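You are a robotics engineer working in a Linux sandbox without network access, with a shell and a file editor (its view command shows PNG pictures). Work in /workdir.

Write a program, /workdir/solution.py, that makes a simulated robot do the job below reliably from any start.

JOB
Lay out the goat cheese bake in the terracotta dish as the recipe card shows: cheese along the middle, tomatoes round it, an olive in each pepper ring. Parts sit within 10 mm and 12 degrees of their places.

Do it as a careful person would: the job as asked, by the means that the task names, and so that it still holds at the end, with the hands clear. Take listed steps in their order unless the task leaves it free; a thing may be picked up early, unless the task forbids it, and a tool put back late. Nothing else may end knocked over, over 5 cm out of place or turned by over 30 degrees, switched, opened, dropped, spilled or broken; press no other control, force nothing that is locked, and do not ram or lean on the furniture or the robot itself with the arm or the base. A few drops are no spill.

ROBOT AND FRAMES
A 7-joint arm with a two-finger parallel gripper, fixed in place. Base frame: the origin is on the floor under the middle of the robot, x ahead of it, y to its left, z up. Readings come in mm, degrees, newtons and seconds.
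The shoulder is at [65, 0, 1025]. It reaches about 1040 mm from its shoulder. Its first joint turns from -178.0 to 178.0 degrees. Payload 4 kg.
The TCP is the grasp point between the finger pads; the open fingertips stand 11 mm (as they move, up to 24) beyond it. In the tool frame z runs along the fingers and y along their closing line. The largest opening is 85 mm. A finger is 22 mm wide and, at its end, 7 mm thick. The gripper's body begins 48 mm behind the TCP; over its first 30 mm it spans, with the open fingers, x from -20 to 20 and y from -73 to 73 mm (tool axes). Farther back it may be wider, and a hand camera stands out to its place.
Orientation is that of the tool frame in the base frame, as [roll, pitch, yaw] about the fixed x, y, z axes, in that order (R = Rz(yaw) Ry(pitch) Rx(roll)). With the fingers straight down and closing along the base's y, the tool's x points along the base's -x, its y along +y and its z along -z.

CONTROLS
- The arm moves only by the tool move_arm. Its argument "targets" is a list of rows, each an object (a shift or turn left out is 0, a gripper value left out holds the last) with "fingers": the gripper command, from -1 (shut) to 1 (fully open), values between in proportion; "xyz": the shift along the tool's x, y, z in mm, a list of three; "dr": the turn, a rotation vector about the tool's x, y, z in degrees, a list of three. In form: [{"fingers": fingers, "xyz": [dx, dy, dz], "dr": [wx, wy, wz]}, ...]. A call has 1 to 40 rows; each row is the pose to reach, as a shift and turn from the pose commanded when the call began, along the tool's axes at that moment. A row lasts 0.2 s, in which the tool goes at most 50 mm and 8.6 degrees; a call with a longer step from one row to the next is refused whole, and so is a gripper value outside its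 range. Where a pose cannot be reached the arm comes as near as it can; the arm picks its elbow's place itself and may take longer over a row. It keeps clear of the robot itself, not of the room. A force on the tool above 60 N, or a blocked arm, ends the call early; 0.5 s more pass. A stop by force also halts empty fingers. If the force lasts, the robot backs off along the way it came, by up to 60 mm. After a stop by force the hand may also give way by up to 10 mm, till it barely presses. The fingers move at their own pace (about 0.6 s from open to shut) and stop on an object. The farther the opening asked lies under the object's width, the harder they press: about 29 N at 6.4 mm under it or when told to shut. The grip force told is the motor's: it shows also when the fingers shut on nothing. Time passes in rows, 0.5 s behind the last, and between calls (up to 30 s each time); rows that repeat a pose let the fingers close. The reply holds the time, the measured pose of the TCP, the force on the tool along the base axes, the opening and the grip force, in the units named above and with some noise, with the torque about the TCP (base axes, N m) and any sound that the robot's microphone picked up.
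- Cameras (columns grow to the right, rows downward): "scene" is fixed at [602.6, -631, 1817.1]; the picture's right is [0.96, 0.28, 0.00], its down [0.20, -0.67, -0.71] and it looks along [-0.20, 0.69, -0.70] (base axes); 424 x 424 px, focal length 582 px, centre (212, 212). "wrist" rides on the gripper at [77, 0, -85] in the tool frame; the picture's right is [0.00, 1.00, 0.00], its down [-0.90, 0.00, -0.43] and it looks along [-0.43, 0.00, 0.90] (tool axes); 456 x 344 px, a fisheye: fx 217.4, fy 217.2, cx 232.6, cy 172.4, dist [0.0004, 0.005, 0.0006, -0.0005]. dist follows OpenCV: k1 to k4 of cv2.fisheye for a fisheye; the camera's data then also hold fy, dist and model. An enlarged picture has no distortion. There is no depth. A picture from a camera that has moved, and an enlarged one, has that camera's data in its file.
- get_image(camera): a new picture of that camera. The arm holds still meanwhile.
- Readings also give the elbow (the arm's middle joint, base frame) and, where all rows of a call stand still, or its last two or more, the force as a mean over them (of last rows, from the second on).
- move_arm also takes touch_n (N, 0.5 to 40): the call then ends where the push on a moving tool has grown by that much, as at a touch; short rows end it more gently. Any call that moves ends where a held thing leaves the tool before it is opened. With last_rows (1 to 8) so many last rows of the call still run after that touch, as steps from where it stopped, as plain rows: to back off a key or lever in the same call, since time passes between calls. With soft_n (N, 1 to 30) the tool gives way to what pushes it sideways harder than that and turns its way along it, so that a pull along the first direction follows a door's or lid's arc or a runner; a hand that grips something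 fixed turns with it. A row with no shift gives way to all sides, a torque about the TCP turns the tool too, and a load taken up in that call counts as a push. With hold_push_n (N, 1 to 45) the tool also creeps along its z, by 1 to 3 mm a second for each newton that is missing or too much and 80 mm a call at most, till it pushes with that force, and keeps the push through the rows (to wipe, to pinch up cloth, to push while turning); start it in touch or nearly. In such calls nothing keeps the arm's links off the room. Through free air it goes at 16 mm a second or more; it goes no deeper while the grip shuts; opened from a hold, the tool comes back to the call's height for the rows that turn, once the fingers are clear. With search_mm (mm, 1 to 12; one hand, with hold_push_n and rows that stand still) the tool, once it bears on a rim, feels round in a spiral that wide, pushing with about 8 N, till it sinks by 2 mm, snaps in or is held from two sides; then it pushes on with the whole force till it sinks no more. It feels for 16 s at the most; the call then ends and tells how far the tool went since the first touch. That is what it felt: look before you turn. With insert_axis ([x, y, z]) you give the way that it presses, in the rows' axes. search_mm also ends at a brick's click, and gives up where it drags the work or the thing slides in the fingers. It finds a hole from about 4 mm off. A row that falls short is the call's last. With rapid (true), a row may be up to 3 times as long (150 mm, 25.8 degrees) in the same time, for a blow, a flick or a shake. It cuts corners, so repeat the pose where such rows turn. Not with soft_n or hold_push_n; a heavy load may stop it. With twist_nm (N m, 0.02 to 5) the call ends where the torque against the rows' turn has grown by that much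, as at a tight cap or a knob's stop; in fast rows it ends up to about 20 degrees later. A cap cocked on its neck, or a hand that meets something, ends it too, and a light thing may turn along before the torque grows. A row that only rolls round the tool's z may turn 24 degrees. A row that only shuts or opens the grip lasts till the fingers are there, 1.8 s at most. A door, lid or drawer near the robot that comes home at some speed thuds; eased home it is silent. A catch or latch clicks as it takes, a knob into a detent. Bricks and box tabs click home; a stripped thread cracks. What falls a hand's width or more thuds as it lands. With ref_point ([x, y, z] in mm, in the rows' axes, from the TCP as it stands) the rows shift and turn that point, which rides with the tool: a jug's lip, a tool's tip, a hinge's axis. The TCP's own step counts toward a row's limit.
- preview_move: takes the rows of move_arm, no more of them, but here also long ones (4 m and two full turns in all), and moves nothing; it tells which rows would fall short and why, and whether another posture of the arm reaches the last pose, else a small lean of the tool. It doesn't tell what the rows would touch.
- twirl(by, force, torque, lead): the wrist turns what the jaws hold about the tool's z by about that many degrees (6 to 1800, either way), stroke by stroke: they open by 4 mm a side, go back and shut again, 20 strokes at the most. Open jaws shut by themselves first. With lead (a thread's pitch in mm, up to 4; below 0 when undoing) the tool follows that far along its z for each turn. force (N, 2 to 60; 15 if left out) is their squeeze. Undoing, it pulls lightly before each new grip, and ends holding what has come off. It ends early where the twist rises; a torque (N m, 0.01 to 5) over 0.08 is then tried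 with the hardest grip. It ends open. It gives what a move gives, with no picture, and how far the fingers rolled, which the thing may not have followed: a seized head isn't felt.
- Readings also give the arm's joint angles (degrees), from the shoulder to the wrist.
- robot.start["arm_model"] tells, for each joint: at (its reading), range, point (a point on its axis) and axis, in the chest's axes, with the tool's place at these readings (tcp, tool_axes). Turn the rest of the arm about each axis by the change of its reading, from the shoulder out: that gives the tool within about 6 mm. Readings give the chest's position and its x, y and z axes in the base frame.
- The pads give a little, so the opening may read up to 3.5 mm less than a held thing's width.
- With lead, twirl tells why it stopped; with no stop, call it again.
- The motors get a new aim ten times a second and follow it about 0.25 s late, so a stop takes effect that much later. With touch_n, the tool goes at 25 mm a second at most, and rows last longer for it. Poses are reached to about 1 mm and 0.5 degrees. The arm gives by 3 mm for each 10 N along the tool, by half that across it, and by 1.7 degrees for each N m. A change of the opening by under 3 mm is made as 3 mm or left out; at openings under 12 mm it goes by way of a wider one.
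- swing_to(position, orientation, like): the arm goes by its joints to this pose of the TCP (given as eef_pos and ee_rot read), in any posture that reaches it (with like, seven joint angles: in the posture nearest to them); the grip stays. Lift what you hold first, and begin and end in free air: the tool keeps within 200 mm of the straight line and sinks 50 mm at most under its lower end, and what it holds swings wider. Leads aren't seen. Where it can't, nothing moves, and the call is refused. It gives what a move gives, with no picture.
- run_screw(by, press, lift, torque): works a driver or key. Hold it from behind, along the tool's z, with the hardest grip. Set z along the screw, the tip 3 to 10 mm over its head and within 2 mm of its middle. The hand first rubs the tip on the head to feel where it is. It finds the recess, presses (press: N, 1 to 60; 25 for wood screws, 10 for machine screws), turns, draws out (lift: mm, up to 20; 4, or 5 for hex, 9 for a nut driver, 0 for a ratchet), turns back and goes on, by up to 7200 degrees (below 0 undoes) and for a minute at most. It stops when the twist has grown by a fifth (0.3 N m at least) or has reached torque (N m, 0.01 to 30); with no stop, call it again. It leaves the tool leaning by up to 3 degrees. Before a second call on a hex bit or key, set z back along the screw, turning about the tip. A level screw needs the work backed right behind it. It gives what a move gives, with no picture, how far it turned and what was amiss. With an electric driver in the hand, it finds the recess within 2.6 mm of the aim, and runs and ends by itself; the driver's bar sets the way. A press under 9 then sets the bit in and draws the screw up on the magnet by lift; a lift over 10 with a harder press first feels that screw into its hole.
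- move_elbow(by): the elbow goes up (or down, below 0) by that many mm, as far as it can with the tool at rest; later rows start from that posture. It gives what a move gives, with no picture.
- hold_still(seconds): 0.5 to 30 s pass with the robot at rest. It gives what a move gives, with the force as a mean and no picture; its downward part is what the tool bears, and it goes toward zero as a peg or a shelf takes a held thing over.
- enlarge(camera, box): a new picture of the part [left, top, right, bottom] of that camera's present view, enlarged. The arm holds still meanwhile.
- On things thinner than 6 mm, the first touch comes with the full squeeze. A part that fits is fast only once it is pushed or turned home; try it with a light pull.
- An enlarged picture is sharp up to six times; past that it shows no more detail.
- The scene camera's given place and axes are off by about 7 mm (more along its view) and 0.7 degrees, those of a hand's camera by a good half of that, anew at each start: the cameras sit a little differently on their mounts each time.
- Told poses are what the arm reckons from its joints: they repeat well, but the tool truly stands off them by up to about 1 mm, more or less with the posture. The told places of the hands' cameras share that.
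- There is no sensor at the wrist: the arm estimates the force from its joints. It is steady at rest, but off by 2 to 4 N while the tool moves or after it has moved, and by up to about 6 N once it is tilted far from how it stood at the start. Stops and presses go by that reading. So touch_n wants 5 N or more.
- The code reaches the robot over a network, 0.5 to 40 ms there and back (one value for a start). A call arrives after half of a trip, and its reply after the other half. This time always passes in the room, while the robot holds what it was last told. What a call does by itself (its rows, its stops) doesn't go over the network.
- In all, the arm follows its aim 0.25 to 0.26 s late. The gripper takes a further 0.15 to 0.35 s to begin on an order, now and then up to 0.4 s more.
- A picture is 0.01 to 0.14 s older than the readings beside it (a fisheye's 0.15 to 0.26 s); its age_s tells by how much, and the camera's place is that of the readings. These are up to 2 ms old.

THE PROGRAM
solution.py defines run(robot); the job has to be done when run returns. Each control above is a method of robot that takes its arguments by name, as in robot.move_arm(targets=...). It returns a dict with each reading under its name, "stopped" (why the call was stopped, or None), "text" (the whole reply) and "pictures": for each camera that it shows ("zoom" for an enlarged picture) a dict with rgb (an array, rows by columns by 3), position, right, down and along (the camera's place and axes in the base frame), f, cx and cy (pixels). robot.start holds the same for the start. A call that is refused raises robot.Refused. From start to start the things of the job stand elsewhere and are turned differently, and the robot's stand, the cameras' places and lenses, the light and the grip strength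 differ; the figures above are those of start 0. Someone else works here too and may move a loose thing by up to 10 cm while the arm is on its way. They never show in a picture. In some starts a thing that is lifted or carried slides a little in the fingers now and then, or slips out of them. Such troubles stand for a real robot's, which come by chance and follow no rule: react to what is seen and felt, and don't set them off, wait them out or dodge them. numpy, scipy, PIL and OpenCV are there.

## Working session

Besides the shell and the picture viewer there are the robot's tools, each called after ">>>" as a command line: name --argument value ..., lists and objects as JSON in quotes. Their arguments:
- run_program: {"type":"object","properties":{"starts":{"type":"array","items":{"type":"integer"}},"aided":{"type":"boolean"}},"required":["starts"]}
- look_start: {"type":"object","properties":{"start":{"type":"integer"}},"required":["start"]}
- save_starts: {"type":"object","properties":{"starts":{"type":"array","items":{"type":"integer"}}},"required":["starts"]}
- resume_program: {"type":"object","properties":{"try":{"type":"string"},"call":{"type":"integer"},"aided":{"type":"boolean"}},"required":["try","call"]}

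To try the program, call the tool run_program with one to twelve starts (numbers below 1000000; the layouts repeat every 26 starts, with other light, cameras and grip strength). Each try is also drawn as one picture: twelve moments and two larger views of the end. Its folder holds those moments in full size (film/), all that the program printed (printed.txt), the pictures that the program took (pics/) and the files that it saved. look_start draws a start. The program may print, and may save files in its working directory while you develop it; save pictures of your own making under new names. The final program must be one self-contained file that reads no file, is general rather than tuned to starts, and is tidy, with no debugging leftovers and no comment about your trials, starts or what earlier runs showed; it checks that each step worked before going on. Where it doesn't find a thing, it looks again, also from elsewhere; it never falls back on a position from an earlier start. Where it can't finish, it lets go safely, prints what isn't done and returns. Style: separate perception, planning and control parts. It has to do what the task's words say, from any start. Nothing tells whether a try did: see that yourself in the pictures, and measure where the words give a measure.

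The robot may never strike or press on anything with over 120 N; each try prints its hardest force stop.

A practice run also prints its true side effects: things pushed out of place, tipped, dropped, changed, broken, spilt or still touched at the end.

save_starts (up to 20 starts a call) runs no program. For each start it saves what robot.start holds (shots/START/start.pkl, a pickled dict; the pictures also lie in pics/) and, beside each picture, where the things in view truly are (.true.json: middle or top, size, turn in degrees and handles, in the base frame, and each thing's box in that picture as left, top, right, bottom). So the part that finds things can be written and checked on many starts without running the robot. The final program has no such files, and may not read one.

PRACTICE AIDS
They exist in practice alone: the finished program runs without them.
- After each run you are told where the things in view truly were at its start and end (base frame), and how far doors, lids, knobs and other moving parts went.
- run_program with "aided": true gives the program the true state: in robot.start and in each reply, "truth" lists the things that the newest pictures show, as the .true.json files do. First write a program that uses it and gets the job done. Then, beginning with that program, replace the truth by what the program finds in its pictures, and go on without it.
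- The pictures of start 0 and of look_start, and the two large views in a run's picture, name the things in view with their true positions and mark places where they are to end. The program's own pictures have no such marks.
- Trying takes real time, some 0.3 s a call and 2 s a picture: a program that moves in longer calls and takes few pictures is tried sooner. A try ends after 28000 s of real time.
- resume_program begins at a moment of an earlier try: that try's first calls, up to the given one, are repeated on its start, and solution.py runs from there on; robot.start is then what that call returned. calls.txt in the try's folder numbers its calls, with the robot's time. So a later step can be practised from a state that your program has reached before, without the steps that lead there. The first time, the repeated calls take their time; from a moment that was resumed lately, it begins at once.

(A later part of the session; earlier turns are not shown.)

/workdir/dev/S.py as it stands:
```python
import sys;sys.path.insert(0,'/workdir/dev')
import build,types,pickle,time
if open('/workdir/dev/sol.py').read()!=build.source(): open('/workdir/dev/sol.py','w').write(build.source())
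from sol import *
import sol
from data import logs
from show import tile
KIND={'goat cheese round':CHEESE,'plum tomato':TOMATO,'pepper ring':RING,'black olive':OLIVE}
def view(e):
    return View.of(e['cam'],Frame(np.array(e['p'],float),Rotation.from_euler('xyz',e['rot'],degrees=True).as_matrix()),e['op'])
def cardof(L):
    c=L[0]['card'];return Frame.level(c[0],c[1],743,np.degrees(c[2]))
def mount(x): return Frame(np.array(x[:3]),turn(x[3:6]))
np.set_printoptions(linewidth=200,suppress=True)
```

>>> run_program --starts '[87,88,89,90,91,92,93,94,95,96,97,98]'

```text
start 87: the program ran to its end; ended at 669 s after 471 calls; force stops 0; side effects: none; picture: runs/078_start87/film.png
truly, at the start (base frame, mm): terracotta dish middle [356.0, 266.0, 762.0], turned -118.0 degrees; plum tomato middle [94.0, 491.0, 760.0], turned 66.0 degrees; plum tomato middle [174.0, 451.0, 760.0], turned 73.0 degrees; plum tomato middle [132.0, 567.0, 760.0], turned 70.0 degrees; plum tomato middle [212.0, 527.0, 760.0], turned 57.0 degrees; plum tomato middle [170.0, 643.0, 760.0], turned 59.0 degrees; plum tomato middle [250.0, 603.0, 760.0], turned 72.0 degrees; goat cheese round middle [599.0, -139.0, 756.0], turned -54.0 degrees; pepper ring middle [549.0, 174.0, 745.0], turned -122.0 degrees; black olive middle [526.0, 103.0, 748.0], turned 0.0 degrees; goat cheese round middle [818.0, 78.0, 757.0], turned -122.0 degrees; pepper ring middle [600.0, 358.0, 745.0], turned -126.0 degrees; black olive middle [458.0, 105.0, 748.0], turned 80.0 degrees; goat cheese round middle [744.0, 188.0, 750.0], turned -81.0 degrees; pepper ring middle [753.0, -39.0, 753.0], turned 49.0 degrees; black olive middle [535.0, 41.0, 760.0], turned 60.0 degrees
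truly, at the end (base frame, mm): terracotta dish middle [356.0, 266.0, 762.0], turned -118.0 degrees; plum tomato middle [368.0, 177.0, 768.0], turned 44.0 degrees; plum tomato middle [302.0, 294.0, 768.0], turned 62.0 degrees; plum tomato middle [347.0, 354.0, 768.0], turned 45.0 degrees; plum tomato middle [274.0, 224.0, 768.0], turned 78.0 degrees; plum tomato middle [414.0, 235.0, 768.0], turned 62.0 degrees; plum tomato middle [437.0, 308.0, 768.0], turned 78.0 degrees; goat cheese round middle [357.0, 266.0, 761.0], turned -35.0 degrees; pepper ring middle [329.0, 213.0, 776.0], turned -120.0 degrees; black olive middle [385.0, 316.0, 780.0], turned 63.0 degrees; goat cheese round middle [385.0, 319.0, 761.0], turned -47.0 degrees; pepper ring middle [384.0, 317.0, 776.0], turned 161.0 degrees; black olive middle [355.0, 265.0, 780.0], turned 62.0 degrees; goat cheese round middle [329.0, 213.0, 761.0], turned -65.0 degrees; pepper ring middle [354.0, 264.0, 776.0], turned 106.0 degrees; black olive middle [331.0, 214.0, 780.0], turned 65.0 degrees
Trying again: stopped on the way: stopped in row 12: the held thing left the tool; the commanded pose is now the measured one.
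The bake is laid out.

start 88: the program ran to its end; ended at 683 s after 457 calls; force stops 0; side effects: none; picture: runs/078_start88/film.png
truly, at the start (base frame, mm): terracotta dish middle [407.0, 503.0, 762.0], turned -49.0 degrees; plum tomato middle [32.0, 616.0, 760.0], turned 49.0 degrees; plum tomato middle [97.0, 553.0, 760.0], turned 56.0 degrees; plum tomato middle [91.0, 677.0, 760.0], turned 53.0 degrees; plum tomato middle [156.0, 614.0, 760.0], turned 40.0 degrees; plum tomato middle [150.0, 738.0, 760.0], turned 41.0 degrees; plum tomato middle [215.0, 676.0, 760.0], turned 55.0 degrees; goat cheese round middle [252.0, 393.0, 750.0], turned 61.0 degrees; pepper ring middle [726.0, 64.0, 745.0], turned -99.0 degrees; black olive middle [467.0, 127.0, 748.0], turned 71.0 degrees; goat cheese round middle [753.0, 303.0, 750.0], turned 128.0 degrees; pepper ring middle [618.0, 258.0, 757.0], turned 10.0 degrees; black olive middle [747.0, 127.0, 748.0], turned -110.0 degrees; goat cheese round middle [537.0, 279.0, 762.0], turned -59.0 degrees; pepper ring middle [557.0, 55.0, 757.0], turned -46.0 degrees; black olive middle [681.0, 177.0, 760.0], turned -98.0 degrees
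truly, at the end (base frame, mm): terracotta dish middle [407.0, 503.0, 762.0], turned -49.0 degrees; plum tomato middle [417.0, 413.0, 768.0], turned -34.0 degrees; plum tomato middle [320.0, 523.0, 768.0], turned -65.0 degrees; plum tomato middle [398.0, 594.0, 768.0], turned -32.0 degrees; plum tomato middle [493.0, 481.0, 768.0], turned -66.0 degrees; plum tomato middle [455.0, 544.0, 768.0], turned -50.0 degrees; plum tomato middle [359.0, 460.0, 768.0], turned -48.0 degrees; goat cheese round middle [407.0, 502.0, 761.0], turned 88.0 degrees; pepper ring middle [407.0, 503.0, 776.0], turned -58.0 degrees; black olive middle [446.0, 458.0, 780.0], turned 134.0 degrees; goat cheese round middle [368.0, 548.0, 761.0], turned 155.0 degrees; pepper ring middle [447.0, 458.0, 776.0], turned 23.0 degrees; black olive middle [407.0, 501.0, 780.0], turned -47.0 degrees; goat cheese round middle [445.0, 459.0, 761.0], turned 12.0 degrees; pepper ring middle [367.0, 548.0, 776.0], turned 11.0 degrees; black olive middle [365.0, 546.0, 780.0], turned -48.0 degrees
Trying again: the olive has moved.
The bake is laid out.

start 89: the program ran to its end; ended at 626 s after 421 calls; force stops 0; side effects: none; picture: runs/078_start89/film.png
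truly, at the start (base frame, mm): terracotta dish middle [386.0, 403.0, 762.0], turned -44.0 degrees; plum tomato middle [84.0, 611.0, 760.0], turned 50.0 degrees; plum tomato middle [150.0, 550.0, 760.0], turned 57.0 degrees; plum tomato middle [142.0, 673.0, 760.0], turned 54.0 degrees; plum tomato middle [208.0, 612.0, 760.0], turned 41.0 degrees; plum tomato middle [199.0, 736.0, 760.0], turned 43.0 degrees; plum tomato middle [265.0, 675.0, 760.0], turned 56.0 degrees; goat cheese round middle [745.0, 47.0, 750.0], turned 75.0 degrees; pepper ring middle [664.0, 102.0, 757.0], turned 158.0 degrees; black olive middle [547.0, 229.0, 760.0], turned -155.0 degrees; goat cheese round middle [819.0, 131.0, 750.0], turned -167.0 degrees; pepper ring middle [603.0, -4.0, 757.0], turned -167.0 degrees; black olive middle [433.0, 59.0, 748.0], turned 155.0 degrees; goat cheese round middle [639.0, 328.0, 757.0], turned -19.0 degrees; pepper ring middle [271.0, 267.0, 745.0], turned -55.0 degrees; black olive middle [484.0, 139.0, 760.0], turned 72.0 degrees
truly, at the end (base frame, mm): terracotta dish middle [386.0, 403.0, 762.0], turned -43.0 degrees; plum tomato middle [297.0, 417.0, 768.0], turned -60.0 degrees; plum tomato middle [429.0, 450.0, 768.0], turned -44.0 degrees; plum tomato middle [366.0, 491.0, 768.0], turned -28.0 degrees; plum tomato middle [405.0, 316.0, 768.0], turned -28.0 degrees; plum tomato middle [344.0, 360.0, 768.0], turned -44.0 degrees; plum tomato middle [475.0, 388.0, 768.0], turned -60.0 degrees; goat cheese round middle [387.0, 403.0, 761.0], turned -179.0 degrees; pepper ring middle [430.0, 362.0, 776.0], turned -171.0 degrees; black olive middle [388.0, 405.0, 780.0], turned -44.0 degrees; goat cheese round middle [344.0, 443.0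, 761.0], turned -122.0 degrees; pepper ring middle [386.0, 404.0, 776.0], turned -75.0 degrees; black olive middle [429.0, 361.0, 780.0], turned 137.0 degrees; goat cheese round middle [430.0, 362.0, 761.0], turned 72.0 degrees; pepper ring middle [343.0, 444.0, 776.0], turned -39.0 degrees; black olive middle [342.0, 444.0, 780.0], turned 138.0 degrees
The bake is laid out.

start 90: the program ran to its end; ended at 696 s after 471 calls; force stops 0; side effects: none; picture: runs/078_start90/film.png
truly, at the start (base frame, mm): terracotta dish middle [491.0, 81.0, 762.0], turned 180.0 degrees; plum tomato middle [362.0, 428.0, 760.0], turned 0.0 degrees; plum tomato middle [357.0, 338.0, 760.0], turned 7.0 degrees; plum tomato middle [447.0, 424.0, 760.0], turned 4.0 degrees; plum tomato middle [442.0, 334.0, 760.0], turned -9.0 degrees; plum tomato middle [532.0, 420.0, 760.0], turned -8.0 degrees; plum tomato middle [527.0, 330.0, 760.0], turned 6.0 degrees; goat cheese round middle [303.0, -198.0, 762.0], turned 7.0 degrees; pepper ring middle [627.0, -277.0, 745.0], turned 110.0 degrees; black olive middle [251.0, -222.0, 748.0], turned -92.0 degrees; goat cheese round middle [262.0, -5.0, 750.0], turned 33.0 degrees; pepper ring middle [331.0, -106.0, 745.0], turned -55.0 degrees; black olive middle [271.0, -414.0, 748.0], turned -161.0 degrees; goat cheese round middle [371.0, -429.0, 750.0], turned 54.0 degrees; pepper ring middle [517.0, -183.0, 757.0], turned -69.0 degrees; black olive middle [398.0, -258.0, 760.0], turned 23.0 degrees
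truly, at the end (base frame, mm): terracotta dish middle [491.0, 81.0, 762.0], turned 180.0 degrees; plum tomato middle [564.0, 28.0, 768.0], turned 16.0 degrees; plum tomato middle [418.0, 30.0, 768.0], turned -20.0 degrees; plum tomato middle [565.0, 134.0, 768.0], turned -18.0 degrees; plum tomato middle [415.0, 134.0, 768.0], turned 15.0 degrees; plum tomato middle [489.0, 141.0, 768.0], turned -1.0 degrees; plum tomato middle [491.0, 19.0, 768.0], turned -1.0 degrees; goat cheese round middle [550.0, 79.0, 761.0], turned 132.0 degrees; pepper ring middle [431.0, 79.0, 776.0], turned 123.0 degrees; black olive middle [492.0, 77.0, 780.0], turned 2.0 degrees; goat cheese round middle [492.0, 79.0, 761.0], turned 48.0 degrees; pepper ring middle [492.0, 80.0, 776.0], turned -26.0 degrees; black olive middle [552.0, 77.0, 780.0], turned 177.0 degrees; goat cheese round middle [431.0, 77.0, 761.0], turned 160.0 degrees; pepper ring middle [553.0, 80.0, 776.0], turned -34.0 degrees; black olive middle [432.0, 79.0, 780.0], turned 2.0 degrees
Trying again: stopped on the way: stopped in row 14: the held thing left the tool; the commanded pose is now the measured one.
The bake is laid out.

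start 91: the program ran to its end; ended at 639 s after 432 calls; force stops 0; side effects: none; picture: runs/078_start91/film.png
truly, at the start (base frame, mm): terracotta dish middle [349.0, 433.0, 762.0], turned -51.0 degrees; plum tomato middle [25.0, 652.0, 760.0], turned 42.0 degrees; plum tomato middle [81.0, 582.0, 760.0], turned 48.0 degrees; plum tomato middle [91.0, 705.0, 760.0], turned 45.0 degrees; plum tomato middle [147.0, 635.0, 760.0], turned 32.0 degrees; plum tomato middle [157.0, 759.0, 760.0], turned 34.0 degrees; plum tomato middle [214.0, 689.0, 760.0], turned 48.0 degrees; goat cheese round middle [586.0, 35.0, 762.0], turned 162.0 degrees; pepper ring middle [673.0, -16.0, 745.0], turned -12.0 degrees; black olive middle [495.0, -12.0, 760.0], turned -138.0 degrees; goat cheese round middle [281.0, 181.0, 750.0], turned 108.0 degrees; pepper ring middle [500.0, 201.0, 757.0], turned 174.0 degrees; black olive middle [637.0, 289.0, 748.0], turned -168.0 degrees; goat cheese round middle [715.0, 84.0, 762.0], turned -1.0 degrees; pepper ring middle [556.0, 116.0, 757.0], turned -42.0 degrees; black olive middle [460.0, 42.0, 760.0], turned -13.0 degrees
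truly, at the end (base frame, mm): terracotta dish middle [349.0, 433.0, 762.0], turned -51.0 degrees; plum tomato middle [434.0, 408.0, 768.0], turned -68.0 degrees; plum tomato middle [340.0, 522.0, 768.0], turned -35.0 degrees; plum tomato middle [264.0, 458.0, 768.0], turned -68.0 degrees; plum tomato middle [397.0, 473.0, 768.0], turned -51.0 degrees; plum tomato middle [302.0, 395.0, 768.0], turned -51.0 degrees; plum tomato middle [357.0, 343.0, 768.0], turned -34.0 degrees; goat cheese round middle [386.0, 387.0, 761.0], turned -115.0 degrees; pepper ring middle [349.0, 431.0, 776.0], turned 56.0 degrees; black olive middle [351.0, 431.0, 780.0], turned -51.0 degrees; goat cheese round middle [312.0, 479.0, 761.0], turned 132.0 degrees; pepper ring middle [312.0, 479.0, 776.0], turned -162.0 degrees; black olive middle [389.0, 386.0, 780.0], turned -51.0 degrees; goat cheese round middle [350.0, 433.0, 761.0], turned 83.0 degrees; pepper ring middle [386.0, 386.0, 776.0], turned -17.0 degrees; black olive middle [312.0, 479.0, 780.0], turned 128.0 degrees
The bake is laid out.

start 92: the program ran to its end; ended at 771 s after 499 calls; force stops 0; side effects: none; picture: runs/078_start92/film.png
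truly, at the start (base frame, mm): terracotta dish middle [496.0, 82.0, 762.0], turned -89.0 degrees; plum tomato middle [363.0, 489.0, 760.0], turned 5.0 degrees; plum tomato middle [366.0, 399.0, 760.0], turned 12.0 degrees; plum tomato middle [447.0, 492.0, 760.0], turned 9.0 degrees; plum tomato middle [451.0, 402.0, 760.0], turned -4.0 degrees; plum tomato middle [532.0, 496.0, 760.0], turned -2.0 degrees; plum tomato middle [536.0, 406.0, 760.0], turned 11.0 degrees; goat cheese round middle [300.0, 38.0, 750.0], turned 136.0 degrees; pepper ring middle [294.0, -155.0, 751.0], turned 28.0 degrees; black olive middle [296.0, -316.0, 748.0], turned 26.0 degrees; goat cheese round middle [556.0, -382.0, 750.0], turned -95.0 degrees; pepper ring middle [440.0, -286.0, 757.0], turned 171.0 degrees; black olive middle [425.0, -172.0, 760.0], turned 133.0 degrees; goat cheese round middle [564.0, -188.0, 762.0], turned -132.0 degrees; pepper ring middle [481.0, -407.0, 745.0], turned 98.0 degrees; black olive middle [322.0, -363.0, 748.0], turned -175.0 degrees
truly, at the end (base frame, mm): terracotta dish middle [497.0, 82.0, 762.0], turned -89.0 degrees; plum tomato middle [446.0, 157.0, 768.0], turned -106.0 degrees; plum tomato middle [547.0, 160.0, 768.0], turned -74.0 degrees; plum tomato middle [549.0, 11.0, 768.0], turned -106.0 degrees; plum tomato middle [560.0, 86.0, 768.0], turned -88.0 degrees; plum tomato middle [435.0, 83.0, 768.0], turned -89.0 degrees; plum tomato middle [448.0, 8.0, 768.0], turned -73.0 degrees; goat cheese round middle [496.0, 81.0, 761.0], turned 167.0 degrees; pepper ring middle [496.0, 82.0, 776.0], turned 59.0 degrees; black olive middle [501.0, 23.0, 780.0], turned 90.0 degrees; goat cheese round middle [497.0, 142.0, 761.0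], turned -3.0 degrees; pepper ring middle [498.0, 22.0, 776.0], turned -158.0 degrees; black olive middle [499.0, 139.0, 780.0], turned -91.0 degrees; goat cheese round middle [500.0, 22.0, 761.0], turned -56.0 degrees; pepper ring middle [496.0, 141.0, 776.0], turned 159.0 degrees; black olive middle [498.0, 80.0, 780.0], turned 90.0 degrees
Trying again: the fingers did not get hold of the cheese round.
Trying again: no cheese round lies where one was seen.
The bake is laid out.

start 93: the program ran to its end; ended at 777 s after 503 calls; force stops 0; side effects: none; picture: runs/078_start93/film.png
truly, at the start (base frame, mm): terracotta dish middle [410.0, 368.0, 762.0], turned -40.0 degrees; plum tomato middle [94.0, 617.0, 760.0], turned 38.0 degrees; plum tomato middle [146.0, 544.0, 760.0], turned 45.0 degrees; plum tomato middle [164.0, 666.0, 760.0], turned 42.0 degrees; plum tomato middle [216.0, 592.0, 760.0], turned 29.0 degrees; plum tomato middle [233.0, 715.0, 760.0], turned 30.0 degrees; plum tomato middle [285.0, 642.0, 760.0], turned 44.0 degrees; goat cheese round middle [359.0, 145.0, 750.0], turned -34.0 degrees; pepper ring middle [655.0, 194.0, 757.0], turned 106.0 degrees; black olive middle [620.0, 150.0, 760.0], turned -101.0 degrees; goat cheese round middle [533.0, 94.0, 762.0], turned -153.0 degrees; pepper ring middle [263.0, 211.0, 745.0], turned 123.0 degrees; black olive middle [430.0, 90.0, 748.0], turned 116.0 degrees; goat cheese round middle [740.0, 184.0, 750.0], turned 14.0 degrees; pepper ring middle [666.0, -60.0, 757.0], turned -160.0 degrees; black olive middle [795.0, 2.0, 749.0], turned 47.0 degrees
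truly, at the end (base frame, mm): terracotta dish middle [410.0, 368.0, 762.0], turned -40.0 degrees; plum tomato middle [435.0, 281.0, 768.0], turned -25.0 degrees; plum tomato middle [386.0, 453.0, 768.0], turned -24.0 degrees; plum tomato middle [502.0, 361.0, 768.0], turned -57.0 degrees; plum tomato middle [321.0, 376.0, 768.0], turned -57.0 degrees; plum tomato middle [369.0, 318.0, 768.0], turned -41.0 degrees; plum tomato middle [451.0, 415.0, 768.0], turned -40.0 degrees; goat cheese round middle [411.0, 367.0, 761.0], turned 31.0 degrees; pepper ring middle [410.0, 366.0, 776.0], turned 142.0 degrees; black olive middle [365.0, 405.0, 780.0], turned -41.0 degrees; goat cheese round middle [456.0, 327.0, 761.0], turned -179.0 degrees; pepper ring middle [457.0, 328.0, 776.0], turned 97.0 degrees; black olive middle [409.0, 366.0, 780.0], turned 141.0 degrees; goat cheese round middle [366.0, 406.0, 761.0], turned 49.0 degrees; pepper ring middle [364.0, 404.0, 776.0], turned -111.0 degrees; black olive middle [456.0, 328.0, 780.0], turned 144.0 degrees
Trying again: the tomato has moved.
The bake is laid out.

start 94: the program ran to its end; ended at 686 s after 446 calls; force stops 0; side effects: none; picture: runs/078_start94/film.png
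truly, at the start (base frame, mm): terracotta dish middle [333.0, 388.0, 762.0], turned -44.0 degrees; plum tomato middle [19.0, 604.0, 760.0], turned 55.0 degrees; plum tomato middle [90.0, 549.0, 760.0], turned 61.0 degrees; plum tomato middle [71.0, 671.0, 760.0], turned 59.0 degrees; plum tomato middle [142.0, 615.0, 760.0], turned 45.0 degrees; plum tomato middle [124.0, 738.0, 760.0], turned 47.0 degrees; plum tomato middle [195.0, 682.0, 760.0], turned 61.0 degrees; goat cheese round middle [615.0, -31.0, 750.0], turned -28.0 degrees; pepper ring middle [585.0, 252.0, 757.0], turned 30.0 degrees; black olive middle [252.0, 184.0, 748.0], turned -87.0 degrees; goat cheese round middle [688.0, 224.0, 750.0], turned -57.0 degrees; pepper ring middle [549.0, -85.0, 745.0], turned 60.0 degrees; black olive middle [736.0, 132.0, 748.0], turned -155.0 degrees; goat cheese round middle [210.0, 295.0, 750.0], turned 38.0 degrees; pepper ring middle [558.0, 169.0, 757.0], turned 130.0 degrees; black olive middle [474.0, 22.0, 760.0], turned 124.0 degrees
truly, at the end (base frame, mm): terracotta dish middle [333.0, 388.0, 762.0], turned -44.0 degrees; plum tomato middle [291.0, 342.0, 768.0], turned -44.0 degrees; plum tomato middle [245.0, 402.0, 768.0], turned -62.0 degrees; plum tomato middle [318.0, 477.0, 768.0], turned -28.0 degrees; plum tomato middle [351.0, 299.0, 768.0], turned -30.0 degrees; plum tomato middle [378.0, 433.0, 768.0], turned -45.0 degrees; plum tomato middle [421.0, 371.0, 768.0], turned -61.0 degrees; goat cheese round middle [334.0, 386.0, 761.0], turned 62.0 degrees; pepper ring middle [334.0, 386.0, 776.0], turned 90.0 degrees; black olive middle [335.0, 386.0, 780.0], turned -46.0 degrees; goat cheese round middle [291.0, 428.0, 761.0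], turned -26.0 degrees; pepper ring middle [292.0, 428.0, 776.0], turned 135.0 degrees; black olive middle [376.0, 345.0, 780.0], turned 135.0 degrees; goat cheese round middle [375.0, 343.0, 761.0], turned 83.0 degrees; pepper ring middle [377.0, 345.0, 776.0], turned 160.0 degrees; black olive middle [293.0, 428.0, 780.0], turned -44.0 degrees
Trying again: the tomato has moved.
The bake is laid out.

start 95: the program ran to its end; ended at 645 s after 428 calls; force stops 0; side effects: none; picture: runs/078_start95/film.png
truly, at the start (base frame, mm): terracotta dish middle [309.0, 413.0, 762.0], turned -46.0 degrees; plum tomato middle [-16.0, 611.0, 760.0], turned 49.0 degrees; plum tomato middle [49.0, 548.0, 760.0], turned 55.0 degrees; plum tomato middle [44.0, 672.0, 760.0], turned 52.0 degrees; plum tomato middle [108.0, 609.0, 760.0], turned 39.0 degrees; plum tomato middle [103.0, 733.0, 760.0], turned 41.0 degrees; plum tomato middle [167.0, 670.0, 760.0], turned 55.0 degrees; goat cheese round middle [518.0, -55.0, 756.0], turned -35.0 degrees; pepper ring middle [317.0, 178.0, 745.0], turned 112.0 degrees; black olive middle [570.0, -21.0, 748.0], turned -36.0 degrees; goat cheese round middle [569.0, 149.0, 762.0], turned 139.0 degrees; pepper ring middle [416.0, 22.0, 745.0], turned 14.0 degrees; black olive middle [539.0, 75.0, 760.0], turned 161.0 degrees; goat cheese round middle [226.0, 253.0, 750.0], turned 7.0 degrees; pepper ring middle [672.0, 1.0, 745.0], turned -123.0 degrees; black olive middle [583.0, 335.0, 748.0], turned -1.0 degrees
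truly, at the end (base frame, mm): terracotta dish middle [309.0, 413.0, 762.0], turned -46.0 degrees; plum tomato middle [221.0, 429.0, 768.0], turned -63.0 degrees; plum tomato middle [354.0, 456.0, 768.0], turned -46.0 degrees; plum tomato middle [294.0, 503.0, 768.0], turned -30.0 degrees; plum tomato middle [324.0, 326.0, 768.0], turned -30.0 degrees; plum tomato middle [265.0, 372.0, 768.0], turned -46.0 degrees; plum tomato middle [396.0, 396.0, 768.0], turned -63.0 degrees; goat cheese round middle [309.0, 414.0, 761.0], turned 71.0 degrees; pepper ring middle [310.0, 414.0, 776.0], turned 156.0 degrees; black olive middle [351.0, 373.0, 780.0], turned 132.0 degrees; goat cheese round middle [351.0, 372.0, 761.0], turned -146.0 degrees; pepper ring middle [267.0, 457.0, 776.0], turned 58.0 degrees; black olive middle [266.0, 458.0, 780.0], turned -47.0 degrees; goat cheese round middle [269.0, 457.0, 761.0], turned 6.0 degrees; pepper ring middle [351.0, 371.0, 776.0], turned -78.0 degrees; black olive middle [308.0, 415.0, 780.0], turned 134.0 degrees
The bake is laid out.

start 96: the program ran to its end; ended at 685 s after 469 calls; force stops 0; side effects: none; picture: runs/078_start96/film.png
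truly, at the start (base frame, mm): terracotta dish middle [356.0, 357.0, 762.0], turned -45.0 degrees; plum tomato middle [19.0, 515.0, 760.0], turned 46.0 degrees; plum tomato middle [80.0, 449.0, 760.0], turned 52.0 degrees; plum tomato middle [81.0, 573.0, 760.0], turned 49.0 degrees; plum tomato middle [142.0, 506.0, 760.0], turned 36.0 degrees; plum tomato middle [144.0, 630.0, 760.0], turned 38.0 degrees; plum tomato middle [205.0, 564.0, 760.0], turned 52.0 degrees; goat cheese round middle [277.0, 197.0, 750.0], turned 134.0 degrees; pepper ring middle [741.0, 93.0, 754.0], turned -153.0 degrees; black olive middle [579.0, 339.0, 748.0], turned -24.0 degrees; goat cheese round middle [701.0, -9.0, 750.0], turned 57.0 degrees; pepper ring middle [653.0, -107.0, 745.0], turned 160.0 degrees; black olive middle [621.0, 129.0, 760.0], turned 21.0 degrees; goat cheese round middle [570.0, 264.0, 762.0], turned -45.0 degrees; pepper ring middle [519.0, -78.0, 745.0], turned 179.0 degrees; black olive middle [656.0, 284.0, 748.0], turned -69.0 degrees
truly, at the end (base frame, mm): terracotta dish middle [356.0, 357.0, 762.0], turned -44.0 degrees; plum tomato middle [267.0, 374.0, 768.0], turned -62.0 degrees; plum tomato middle [338.0, 445.0, 768.0], turned -28.0 degrees; plum tomato middle [374.0, 271.0, 768.0], turned -28.0 degrees; plum tomato middle [400.0, 404.0, 768.0], turned -45.0 degrees; plum tomato middle [443.0, 343.0, 768.0], turned -61.0 degrees; plum tomato middle [312.0, 312.0, 768.0], turned -46.0 degrees; goat cheese round middle [357.0, 357.0, 761.0], turned 179.0 degrees; pepper ring middle [399.0, 314.0, 776.0], turned -114.0 degrees; black olive middle [400.0, 316.0, 780.0], turned -45.0 degrees; goat cheese round middle [311.0, 394.0, 761.0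], turned 120.0 degrees; pepper ring middle [357.0, 356.0, 776.0], turned -94.0 degrees; black olive middle [314.0, 398.0, 780.0], turned 135.0 degrees; goat cheese round middle [400.0, 314.0, 761.0], turned 37.0 degrees; pepper ring middle [313.0, 398.0, 776.0], turned -150.0 degrees; black olive middle [359.0, 357.0, 780.0], turned -46.0 degrees
Trying again: the fingers did not get hold of the cheese round.
Trying again: the tomato slipped out.
The bake is laid out.

start 97: the program ran to its end; ended at 641 s after 423 calls; force stops 0; side effects: none; picture: runs/078_start97/film.png
truly, at the start (base frame, mm): terracotta dish middle [362.0, 333.0, 762.0], turned 21.0 degrees; plum tomato middle [81.0, 548.0, 760.0], turned 68.0 degrees; plum tomato middle [162.0, 509.0, 760.0], turned 74.0 degrees; plum tomato middle [117.0, 624.0, 760.0], turned 71.0 degrees; plum tomato middle [199.0, 586.0, 760.0], turned 58.0 degrees; plum tomato middle [154.0, 701.0, 760.0], turned 60.0 degrees; plum tomato middle [235.0, 663.0, 760.0], turned 74.0 degrees; goat cheese round middle [678.0, 106.0, 762.0], turned -123.0 degrees; pepper ring middle [788.0, 213.0, 745.0], turned -111.0 degrees; black olive middle [431.0, 117.0, 748.0], turned -63.0 degrees; goat cheese round middle [670.0, -88.0, 757.0], turned -100.0 degrees; pepper ring middle [609.0, 285.0, 745.0], turned -54.0 degrees; black olive middle [528.0, -26.0, 748.0], turned -67.0 degrees; goat cheese round middle [834.0, 48.0, 750.0], turned -88.0 degrees; pepper ring middle [588.0, 188.0, 755.0], turned -166.0 degrees; black olive middle [735.0, 262.0, 748.0], turned 27.0 degrees
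truly, at the end (base frame, mm): terracotta dish middle [362.0, 332.0, 762.0], turned 21.0 degrees; plum tomato middle [312.0, 258.0, 768.0], turned 3.0 degrees; plum tomato middle [450.0, 311.0, 768.0], turned 36.0 degrees; plum tomato middle [339.0, 389.0, 768.0], turned 21.0 degrees; plum tomato middle [384.0, 276.0, 768.0], turned 21.0 degrees; plum tomato middle [272.0, 353.0, 768.0], turned 37.0 degrees; plum tomato middle [413.0, 409.0, 768.0], turned 5.0 degrees; goat cheese round middle [363.0, 332.0, 761.0], turned -87.0 degrees; pepper ring middle [306.0, 310.0, 776.0], turned -75.0 degrees; black olive middle [305.0, 310.0, 780.0], turned 23.0 degrees; goat cheese round middle [414.0, 352.0, 761.0], turned -20.0 degrees; pepper ring middle [363.0, 332.0, 776.0], turned -32.0 degrees; black olive middle [418.0, 354.0, 780.0], turned 21.0 degrees; goat cheese round middle [310.0, 311.0, 761.0], turned 38.0 degrees; pepper ring middle [419.0, 354.0, 776.0], turned 134.0 degrees; black olive middle [363.0, 331.0, 780.0], turned 22.0 degrees
The bake is laid out.

start 98: the program ran to its end; ended at 758 s after 499 calls; force stops 0; side effects: none; picture: runs/078_start98/film.png
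truly, at the start (base frame, mm): terracotta dish middle [447.0, 507.0, 762.0], turned -49.0 degrees; plum tomato middle [80.0, 641.0, 760.0], turned 51.0 degrees; plum tomato middle [147.0, 581.0, 760.0], turned 57.0 degrees; plum tomato middle [138.0, 704.0, 760.0], turned 54.0 degrees; plum tomato middle [204.0, 643.0, 760.0], turned 41.0 degrees; plum tomato middle [195.0, 767.0, 760.0], turned 43.0 degrees; plum tomato middle [261.0, 706.0, 760.0], turned 57.0 degrees; goat cheese round middle [349.0, 351.0, 750.0], turned -164.0 degrees; pepper ring middle [515.0, 170.0, 753.0], turned -105.0 degrees; black olive middle [666.0, 76.0, 748.0], turned -149.0 degrees; goat cheese round middle [696.0, 197.0, 762.0], turned -23.0 degrees; pepper ring middle [565.0, 88.0, 745.0], turned 101.0 degrees; black olive middle [704.0, 419.0, 748.0], turned -17.0 degrees; goat cheese round middle [431.0, 262.0, 750.0], turned 164.0 degrees; pepper ring middle [583.0, 227.0, 757.0], turned -31.0 degrees; black olive middle [669.0, 269.0, 760.0], turned -159.0 degrees
truly, at the end (base frame, mm): terracotta dish middle [447.0, 507.0, 762.0], turned -49.0 degrees; plum tomato middle [439.0, 600.0, 768.0], turned -34.0 degrees; plum tomato middle [494.0, 550.0, 768.0], turned -50.0 degrees; plum tomato middle [456.0, 418.0, 768.0], turned -33.0 degrees; plum tomato middle [361.0, 532.0, 768.0], turned -67.0 degrees; plum tomato middle [536.0, 488.0, 768.0], turned -66.0 degrees; plum tomato middle [399.0, 467.0, 768.0], turned -50.0 degrees; goat cheese round middle [447.0, 507.0, 761.0], turned -123.0 degrees; pepper ring middle [448.0, 508.0, 776.0], turned -87.0 degrees; black olive middle [450.0, 509.0, 779.0], turned -43.0 degrees; goat cheese round middle [485.0, 464.0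, 761.0], turned 63.0 degrees; pepper ring middle [408.0, 552.0, 776.0], turned 127.0 degrees; black olive middle [489.0, 463.0, 780.0], turned -55.0 degrees; goat cheese round middle [407.0, 551.0, 761.0], turned -156.0 degrees; pepper ring middle [487.0, 463.0, 776.0], turned 10.0 degrees; black olive middle [411.0, 553.0, 780.0], turned -51.0 degrees
Trying again: stopped on the way: stopped in row 17: the held thing left the tool; the commanded pose is now the measured one.
The bake is laid out.
```

```bash
cd /workdir && cp solution.py dev/final_v11.py && rm -rf dev/src_v11 && cp -r src dev/src_v11 && cat dev/chk.py | head -60 && python3 dev/chk.py <<E
87 356 266 -118|368 177 768 44;302 294 768 62;347 354 768 45;274 224 768 78;414 235 768 62;437 308 768 78|357 266 761;385 319 761;329 213 761|329 213 776;384 317 776;354 264 776|385 316 780 63;355 265 780 62;331 214 780 65
88 407 503 -49|417 413 768 -34;320 523 768 -65;398 594 768 -32;493 481 768 -66;455 544 768 -50;359 460 768 -48|407 502 761;368 548 761;445 459 761|407 503 776;447 458 776;367 548 776|446 458 780 134;407 501 780 -47;365 546 780 -48
89 386 403 -43|297 417 768 -60;429 450 768 -44;366 491 768 -28;405 316 768 -28;344 360 768 -44;475 388 768 -60|387 403 761;344 443 761;430 362 761|430 362 776;386 404 776;343 444 776|388 405 780 -44;429 361 780 137;342 444 780 138
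90 491 81 180|564 28 768 16;418 30 768 -20;565 134 768 -18;415 134 768 15;489 141 768 -1;491 19 768 -1|550 79 761;492 79 761;431 77 761|431 79 776;492 80 776;553 80 776|492 77 780 2;552 77 780 177;432 79 780 2
91 349 433 -51|434 408 768 -68;340 522 768 -35;264 458 768 -68;397 473 768 -51;302 395 768 -51;357 343 768 -34|386 387 761;312 479 761;350 433 761|349 431 776;312 479 776;386 386 776|351 431 780 -51;389 386 780 -51;312 479 780 128
92 497 82 -89|446 157 768 -106;547 160 768 -74;549 11 768 -106;560 86 768 -88;435 83 768 -89;448 8 768 -73|496 81 761;497 142 761;500 22 761|496 82 776;498 22 776;496 141 776|501 23 780 90;499 139 780 -91;498 80 780 90
93 410 368 -40|435 281 768 -25;386 453 768 -24;502 361 768 -57;321 376 768 -57;369 318 768 -41;451 415 768 -40|411 367 761;456 327 761;366 406 761|410 366 776;457 328 776;364 404 776|365 405 780 -41;409 366 780 141;456 328 780 144
94 333 388 -44|291 342 768 -44;245 402 768 -62;318 477 768 -28;351 299 768 -30;378 433 768 -45;421 371 768 -61|334 386 761;291 428 761;375 343 761|334 386 776;292 428 776;377 345 776|335 386 780 -46;376 345 780 135;293 428 780 -44
95 309 413 -46|221 429 768 -63;354 456 768 -46;294 503 768 -30;324 326 768 -30;265 372 768 -46;396 396 768 -63|309 414 761;351 372 761;269 457 761|310 414 776;267 457 776;351 371 776|351 373 780 132;266 458 780 -47;308 415 780 134
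96 356 357 -44|267 374 768 -62;338 445 768 -28;374 271 768 -28;400 404 768 -45;443 343 768 -61;312 312 768 -46|357 357 761;311 394 761;400 314 761|399 314 776;357 356 776;313 398 776|400 316 780 -45;314 398 780 135;359 357 780 -46
97 362 332 21|312 258 768 3;450 311 768 36;339 389 768 21;384 276 768 21;272 353 768 37;413 409 768 5|363 332 761;414 352 761;310 311 761|306 310 776;363 332 776;419 354 776|305 310 780 23;418 354 780 21;363 331 780 22
98 447 507 -49|439 600 768 -34;494 550 768 -50;456 418 768 -33;361 532 768 -67;536 488 768 -66;399 467 768 -50|447 507 761;485 464 761;407 551 761|448 508 776;408 552 776;487 463 776|450 509 779 -43;489 463 780 -55;411 553 780 -51
E
```

```text
# end states pasted as lines: start dish(x y yaw) | tomatoes x y z yaw ; ... | cheeses | rings | olives
import sys,re,numpy as np
sys.path.insert(0,'/workdir/dev')
from S import *
for l in sys.stdin:
    if not l.strip(): continue
    h,*G=l.split('|');s,x,y,yaw=map(float,h.split());D=Frame.level(x,y,TABLE_Z,yaw)
    T={k:np.array([[float(v) for v in p.split()] for p in g.split(';')]) for k,g in zip((TOMATO,CHEESE,RING,OLIVE),G)}
    out=[];w=[0,0]
    for pl in recipe():
        g=D@pl.frame;t=min(T[pl.kind],key=lambda t:spacing(t,g.origin));e=np.linalg.norm(g.origin-t[:3]);a=0 if pl.kind in ROUND else abs(wrap(t[3]-g.yaw,180))
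        w=[max(w[0],e),max(w[1],a)];out.append('%s%.0f/%.0f'%(pl.kind[0],e,a))
    print(int(s),'worst %.1f mm %.1f deg'%tuple(w),'OK' if w[0]<10 and w[1]<12 else 'FAIL',*out)
87 worst 4.8 mm 3.0 deg OK c1/0 c1/0 c1/0 t1/0 t2/2 t5/0 t2/0 t2/0 t1/0 p2/0 p3/0 p1/0 o3/1 o1/0 o3/3
88 worst 3.6 mm 3.0 deg OK c1/0 c1/0 c2/0 t2/0 t1/0 t2/1 t2/1 t1/2 t4/1 p1/0 p0/0 p1/0 o3/1 o2/2 o0/3
89 worst 2.8 mm 1.5 deg OK c2/0 c1/0 c0/0 t1/2 t2/0 t3/1 t1/0 t1/2 t2/1 p1/0 p1/0 p0/0 o0/1 o3/1 o1/0
90 worst 4.1 mm 3.5 deg OK c2/0 c2/0 c4/0 t2/0 t1/4 t1/1 t2/2 t3/2 t2/1 p2/0 p1/0 p2/0 o4/3 o4/2 o2/2
91 worst 2.8 mm 1.0 deg OK c1/0 c1/0 c1/0 t2/0 t1/0 t2/0 t1/0 t1/0 t1/0 p1/0 p2/0 p1/0 o1/1 o3/0 o2/0
92 worst 4.3 mm 2.0 deg OK c1/0 c1/0 c2/0 t3/2 t2/0 t4/1 t2/0 t1/0 t2/0 p1/0 p1/0 p0/0 o4/2 o2/1 o3/1
93 worst 3.7 mm 4.0 deg OK c2/0 c1/0 c2/0 t2/0 t3/0 t2/0 t1/0 t1/2 t4/1 p3/0 p2/0 p2/0 o2/1 o2/1 o1/4
94 worst 3.6 mm 2.5 deg OK c2/0 c2/0 c4/0 t3/0 t2/0 t3/1 t1/2 t1/2 t2/0 p3/0 p2/0 p2/0 o4/0 o3/2 o1/1
95 worst 3.2 mm 2.0 deg OK c2/0 c1/0 c2/0 t1/0 t1/0 t1/0 t2/0 t2/0 t1/0 p1/0 p1/0 p1/0 o2/1 o2/0 o3/2
96 worst 5.0 mm 2.0 deg OK c5/0 c1/0 c2/0 t0/0 t2/0 t4/1 t2/2 t2/0 t2/2 p1/0 p1/0 p1/0 o1/1 o3/2 o1/1
97 worst 4.3 mm 2.0 deg OK c4/0 c1/0 c4/0 t3/0 t3/0 t1/0 t1/2 t1/2 t1/0 p1/0 p1/0 p1/0 o1/2 o1/1 o1/0
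98 worst 4.2 mm 6.0 deg OK c1/0 c0/0 c3/0 t4/2 t4/0 t3/1 t3/1 t1/0 t2/1 p1/0 p1/0 p1/0 o3/2 o4/6 o3/6
```

View /workdir/runs/078_start96/film.png

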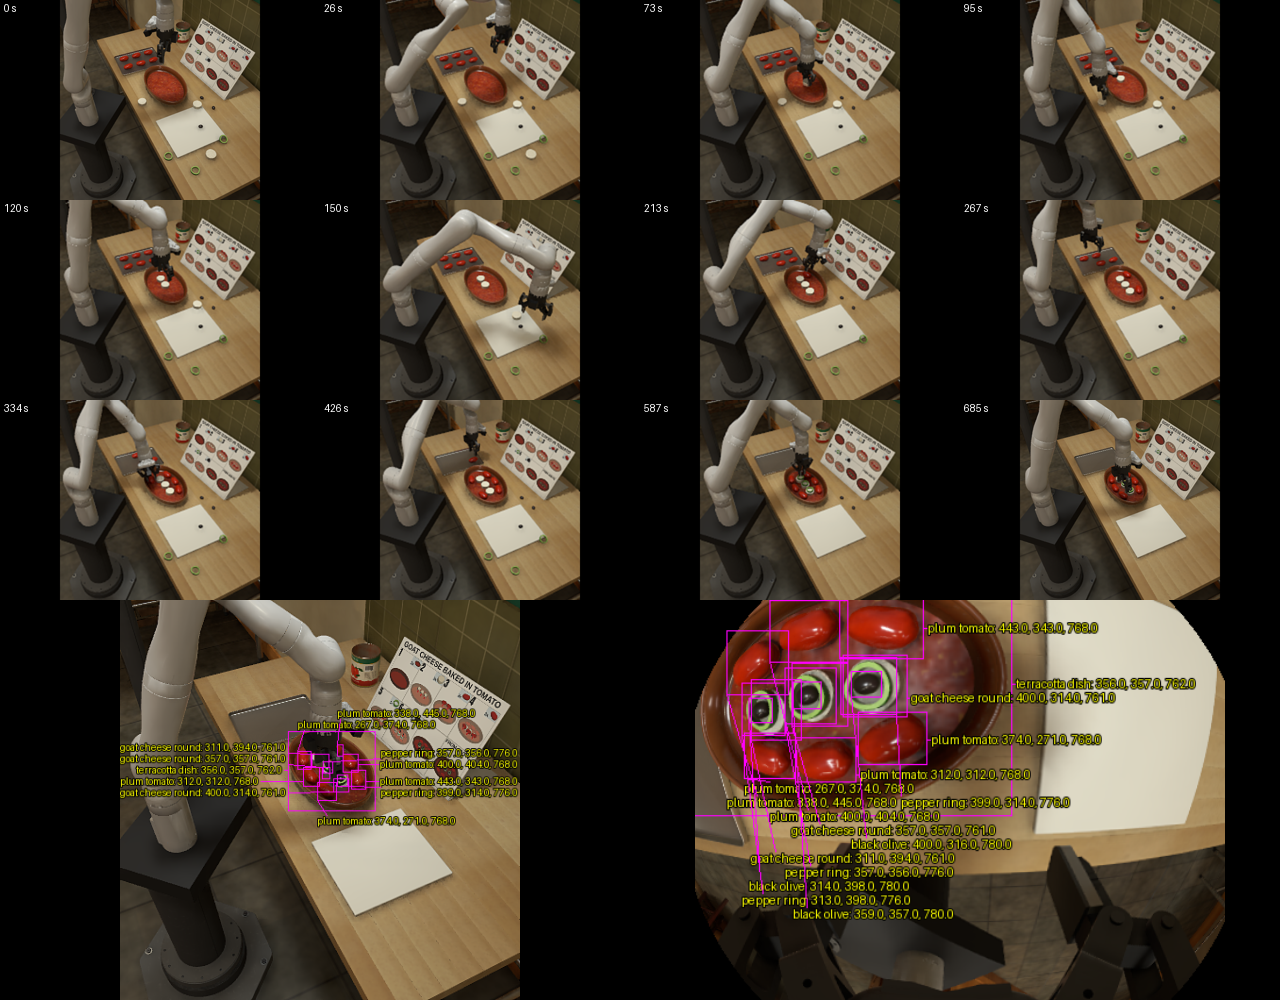

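```bash
cd /workdir && cat src/a_head.py && cat src/e_control.py
```

```text
"""Lay out the goat cheese bake in the terracotta dish, as the recipe card shows.

Units are mm, degrees and newtons; positions are in the base frame unless noted.
The file has five parts: facts and geometry, perception, planning, control, the job.
"""
from contextlib import suppress
from dataclasses import dataclass, replace
from functools import cache, cached_property
from itertools import pairwise, product
from operator import attrgetter, itemgetter

import cv2
import numpy as np
from scipy import ndimage
from scipy.interpolate import CubicSpline
from scipy.spatial.transform import Rotation

# ======================================================================================
# Facts and geometry
# ======================================================================================

CHEESE, TOMATO, RING, OLIVE = "cheese round", "tomato", "pepper ring", "olive"
SIZE = {CHEESE: (48.0, 48.0, 20.0), TOMATO: (63.0, 38.5, 33.0),
        RING: (41.0, 41.0, 10.0), OLIVE: (23.0, 17.6, 17.2)}
ROUND = (CHEESE, RING)
SYMMETRY = {CHEESE: 15, RING: 15, TOMATO: 360, OLIVE: 180}  # turns that leave a part as it was

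TABLE_Z = 740.0
TRAY_Z = TABLE_Z + 4
BOARD_Z = TABLE_Z + 12
SAUCE_Z = TABLE_Z + 11.3
CHEESE_TOP_Z = SAUCE_Z + SIZE[CHEESE][2]
RIM_Z = TABLE_Z + 43
DISH_RADII = np.array([169.8, 110.7])
BOARD_SIZE = np.array([270.0, 240.0])
CARD_WIDTH, CARD_LENGTH, CARD_SLOPE = 432.0, 305.0, np.radians(60)

SHOULDER = np.array([65.0, 0.0, 1025.0])
UP = np.array([0.0, 0.0, 1.0])


def wrap(angle, period=360.0):
    return (angle + period / 2) % period - period / 2


def heading(angle):
    return np.array([np.cos(np.radians(angle)), np.sin(np.radians(angle)), 0.0])


def bearing(vector):
    return np.degrees(np.arctan2(vector[1], vector[0]))


def unit(vectors):
    return vectors / (np.linalg.norm(vectors, axis=-1, keepdims=True) + 1e-12)


def turn(rotation_vector):
    return Rotation.from_rotvec(rotation_vector, degrees=True).as_matrix()


def turn_vector(matrix):
    return Rotation.from_matrix(matrix).as_rotvec(degrees=True)


def tilt_to(direction):
    """The shortest turn that takes the vertical to this direction, as a rotation vector."""
    axis = np.cross(UP, direction)
    return unit(axis) * np.degrees(np.arctan2(np.linalg.norm(axis), direction[2]))


def spacing(a, b):
    """Distance between two points as seen from above."""
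    return float(np.hypot(a[0] - b[0], a[1] - b[1]))


def grid(*axes):
    return np.stack(np.meshgrid(*axes, indexing="ij"), -1).reshape(-1, len(axes))


@dataclass(frozen=True, eq=False)
class Frame:
    """A position with three axes (the columns of `axes`)."""
    origin: np.ndarray
    axes: np.ndarray

    @staticmethod
    def level(x, y, z, yaw):
        return Frame(np.array([x, y, z], float), turn(UP * yaw))

    @property
    def yaw(self):
        return bearing(self.axes[:, 0])

    @property
    def tilt(self):
        return np.degrees(np.arccos(min(1.0, abs(self.axes[2, 2]))))

    def outer(self, points):
        return np.asarray(points, float) @ self.axes.T + self.origin

    def inner(self, points):
        return (np.asarray(points, float) - self.origin) @ self.axes

    def shifted(self, shift):
        return Frame(self.origin + shift, self.axes)

    def inverse(self):
        return Frame(-self.origin @ self.axes, self.axes.T)

    def __matmul__(self, other):
        return Frame(self.outer(other.origin), self.axes @ other.axes)


@dataclass(frozen=True, eq=False)
class Part:
    """A piece of food. Its frame lies in its middle, x towards a tomato's wide end."""
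    kind: str
    frame: Frame
    score: float = 0.0

    @property
    def centre(self):
        return self.frame.origin

    @property
    def foot(self):
        """The height of its lowest point."""
        half, rise = np.array(SIZE[self.kind]) / 2, self.frame.axes[2]
        if self.kind in ROUND:
            return self.centre[2] - half[0] * np.hypot(*rise[:2]) - half[2] * abs(rise[2])
        return self.centre[2] - np.linalg.norm(half * rise)

    @property
    def on_edge(self):
        return self.kind in ROUND and self.frame.tilt > 50

    @property
    def underside(self):
        return np.r_[self.centre[:2], self.foot]


def fingertip(opening):
    """How far the fingertips stand beyond the TCP."""
    return np.sqrt(57.1 ** 2 - (opening / 2 - 4.9) ** 2) - 32.5


def finger_thickness(behind_tip):
    return np.interp(behind_tip, [5, 7, 9, 14, 20, 35, 50], [7, 10.5, 12, 13.3, 14, 20, 32])


def card_distance(card, points):
    """Distance to the recipe card and its stand. The card's frame lies in the middle of
    its foot, x pointing to its back."""
    back, across, up = np.moveaxis(card.inner(points), -1, 0)
    return np.maximum.reduce([np.abs(across) - CARD_WIDTH / 2,
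                              up * np.cos(CARD_SLOPE) - back * np.sin(CARD_SLOPE),
                              up - CARD_LENGTH * np.sin(CARD_SLOPE)])


def board_distance(board, points):
    """Distance from the cutting board's outline as seen from above, below 0 inside."""
    beyond = np.abs(board.inner(points)[..., :2]) - BOARD_SIZE / 2
    return np.linalg.norm(np.maximum(beyond, 0), axis=-1) + np.minimum(beyond.max(-1), 0)


def rim_distance(dish, points):
    """Distance from the dish's outline as seen from above, below 0 inside."""
    scaled = dish.inner(points)[..., :2] / DISH_RADII + 1e-9
    size = np.linalg.norm(scaled, axis=-1)
    return (size - 1) * size / np.linalg.norm(scaled / DISH_RADII, axis=-1)


# ======================================================================================
# Control
# ======================================================================================

class Arm:
    """Moves the arm and the fingers, and checks that they did as asked."""
    HOLDING_FORCE, SLACK_FORCE = 1.0, 3.5
    SQUEEZE = {CHEESE: 3.0, RING: 4.6, TOMATO: 6.6, OLIVE: 4.2}  # closing past the width, mm

    def __init__(self, robot):
        self.robot, self.reading = robot, robot.start
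        self.aimed_opening = WIDE_OPEN

    @property
    def pose(self):
        return Frame(np.array(self.reading["eef_pos"], float),
                     Rotation.from_euler("xyz", self.reading["ee_rot"], degrees=True).as_matrix())

    @property
    def opening(self):
        return self.reading["opening"]

    @property
    def holding(self):
        return self.reading["gripper_force"] > self.HOLDING_FORCE

    @property
    def jolted(self):
        """Whether the last move ended early only because the held part gave a little."""
        return self.holding and "left the tool" in (self.reading["stopped"] or "")

    def command(self, control, **arguments):
        try:
            self.reading = control(**arguments)
        except self.robot.Refused as refusal:
            raise Trouble(f"the robot refused: {refusal}") from refusal

    def follow(self, poses, **guard):
        """Pass through the poses. Returns why the arm stopped early, or None."""
        aimed = self.pose
        poses = list(poses)
        while poses:
            batch, poses = poses[:20], poses[20:]
            steps = [aimed.inverse() @ pose for pose in batch + batch[-1:] * (0 if poses else 2)]
            self.command(self.robot.move_arm, targets=[
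                {"xyz": step.origin.tolist(), "dr": turn_vector(step.axes).tolist(),
                 "fingers": self.aimed_opening / 42.5 - 1} for step in steps], **guard)
            if self.reading["stopped"]:
                return self.reading["stopped"]
            aimed = batch[-1]
        return None

    def slide(self, goal, step=30.0, **guard):
        """Go straight to a pose near by. Returns why the arm stopped early, or None."""
        for _ in range(4):
            stop = self.follow(straight_path(self.pose, goal, step), **guard)
            if not self.jolted:
                break
        return stop

    def rise(self, height):
        if self.pose.origin[2] < height - 2:
            self.slide(self.pose.shifted(UP * (height - self.pose.origin[2])))

    def head_for(self, goal, around, step):
        last_joint = self.reading["joint angles"][6]
        now = last_joint + wrap(twist(self.pose) - last_joint)
        stop = self.follow(plan_path(self.pose, now, goal, around, step))
        if stop and not self.jolted:
            raise Trouble(f"stopped on the way: {stop}")

    def travel(self, goal, around, step=40.0):
        """Go to a pose through free air, never lower than the lower end."""
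        for _ in range(5):
            self.head_for(goal, around, step)
            self.turn_shoulder_back(around)
            self.raise_elbow()
            miss = self.pose.inverse() @ goal
            if np.linalg.norm(miss.origin) < 5 and np.linalg.norm(turn_vector(miss.axes)) < 2:
                return
        raise Trouble("the arm did not get there")

    def turn_shoulder_back(self, around):
        """When the elbow passes over the shoulder, the first joint may spin half round and
        would then soon meet its end. Swing it back, high above everything."""
        side = bearing(wrist(self.pose))
        elbow_ahead = (np.array(self.reading["elbow"]) - SHOULDER) @ heading(side)
        if elbow_ahead < 80 or self.reading["joint angles"][1] > 0:
            return
        self.rise(CARRY_Z + 100)
        aloft = Frame(SHOULDER + 430 * heading(side) + 75 * UP, pointing(side, 0 * UP))
        self.head_for(aloft, around, 30)
        if self.pose.origin[2] > SHOULDER[2] + 50:
            with suppress(Trouble):
                self.command(self.robot.swing_to, position=self.reading["eef_pos"],
                             orientation=self.reading["ee_rot"],
                             like=[float(side), 20, 0, 90, 0, 75, 0])

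    def raise_elbow(self):
        """Bring the elbow back up if it has swung aside, where the arm is less exact."""
        line = unit(wrist(self.pose))
        elbow = np.array(self.reading["elbow"]) - SHOULDER
        elbow -= line * (elbow @ line)
        highest = np.linalg.norm(elbow) * np.hypot(*line[:2])
        if elbow[2] < 0.94 * highest:
            self.command(self.robot.move_elbow, by=float(highest - elbow[2]))

    def feel_to(self, goal, step):
        """Go straight to a pose, stopping at a touch. Returns how far short it ended."""
        self.slide(goal, step, touch_n=7)
        return np.linalg.norm(goal.origin - self.pose.origin)

    def open_to(self, opening):
        """Set the fingers and wait till they have come to rest."""
        self.aimed_opening = float(np.clip(opening, 0, WIDE_OPEN))
        self.follow([self.pose])
        self.command(self.robot.hold_still, seconds=0.5)

    def grip(self, kind, width):
        """Close in one stroke on a part of about this width, firmly but not so as to bruise
        it. Returns whether the fingers stopped on it."""
        self.open_to(width - self.SQUEEZE[kind])
        if kind == TOMATO and self.reading["gripper_force"] < self.SLACK_FORCE:
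            self.open_to(self.aimed_opening - 4)  # one that has rolled over is narrower
        return self.holding and self.opening < width + 3

    def release(self):
        """Open just enough to free what is held, and draw the fingers back from it."""
        for _ in range(3):
            self.open_to(self.opening + RELEASE_GAP + 2.5)
            if not self.holding:
                break
        self.slide(backed(self.pose, 40), 15)


class Camera:
    """Takes pictures with the wrist camera."""

    def __init__(self, arm):
        self.arm = arm
        self.plain = View.of(arm.robot.start["pictures"]["wrist"])
        self.seat = arm.pose.inverse() @ self.plain.eye
        self.mount = Frame.level(0, 0, 0, 0)

    def view(self, reply, name):
        as_told = View.of(reply["pictures"][name], self.arm.pose, self.arm.opening)
        return as_told.remounted(self.mount)

    def look(self):
        return self.view(self.arm.robot.get_image(camera="wrist"), "wrist")

    def zoom(self, target, radius):
        """An enlarged picture of what lies within a radius of the target."""
        now = replace(self.plain, eye=self.arm.pose @ self.seat)
        size = np.array(now.tones.shape[1::-1])
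        angle = np.arctan(radius / np.linalg.norm(target - now.eye.origin))
        half = min(size.min() // 2 - 1, int(now.picture["f"] * angle))
        middle = np.clip(now.project(target), half, size - half).astype(int)
        box = np.r_[middle - half, middle + half].tolist()
        return self.view(self.arm.robot.enlarge(camera="wrist", box=box), "zoom")
```

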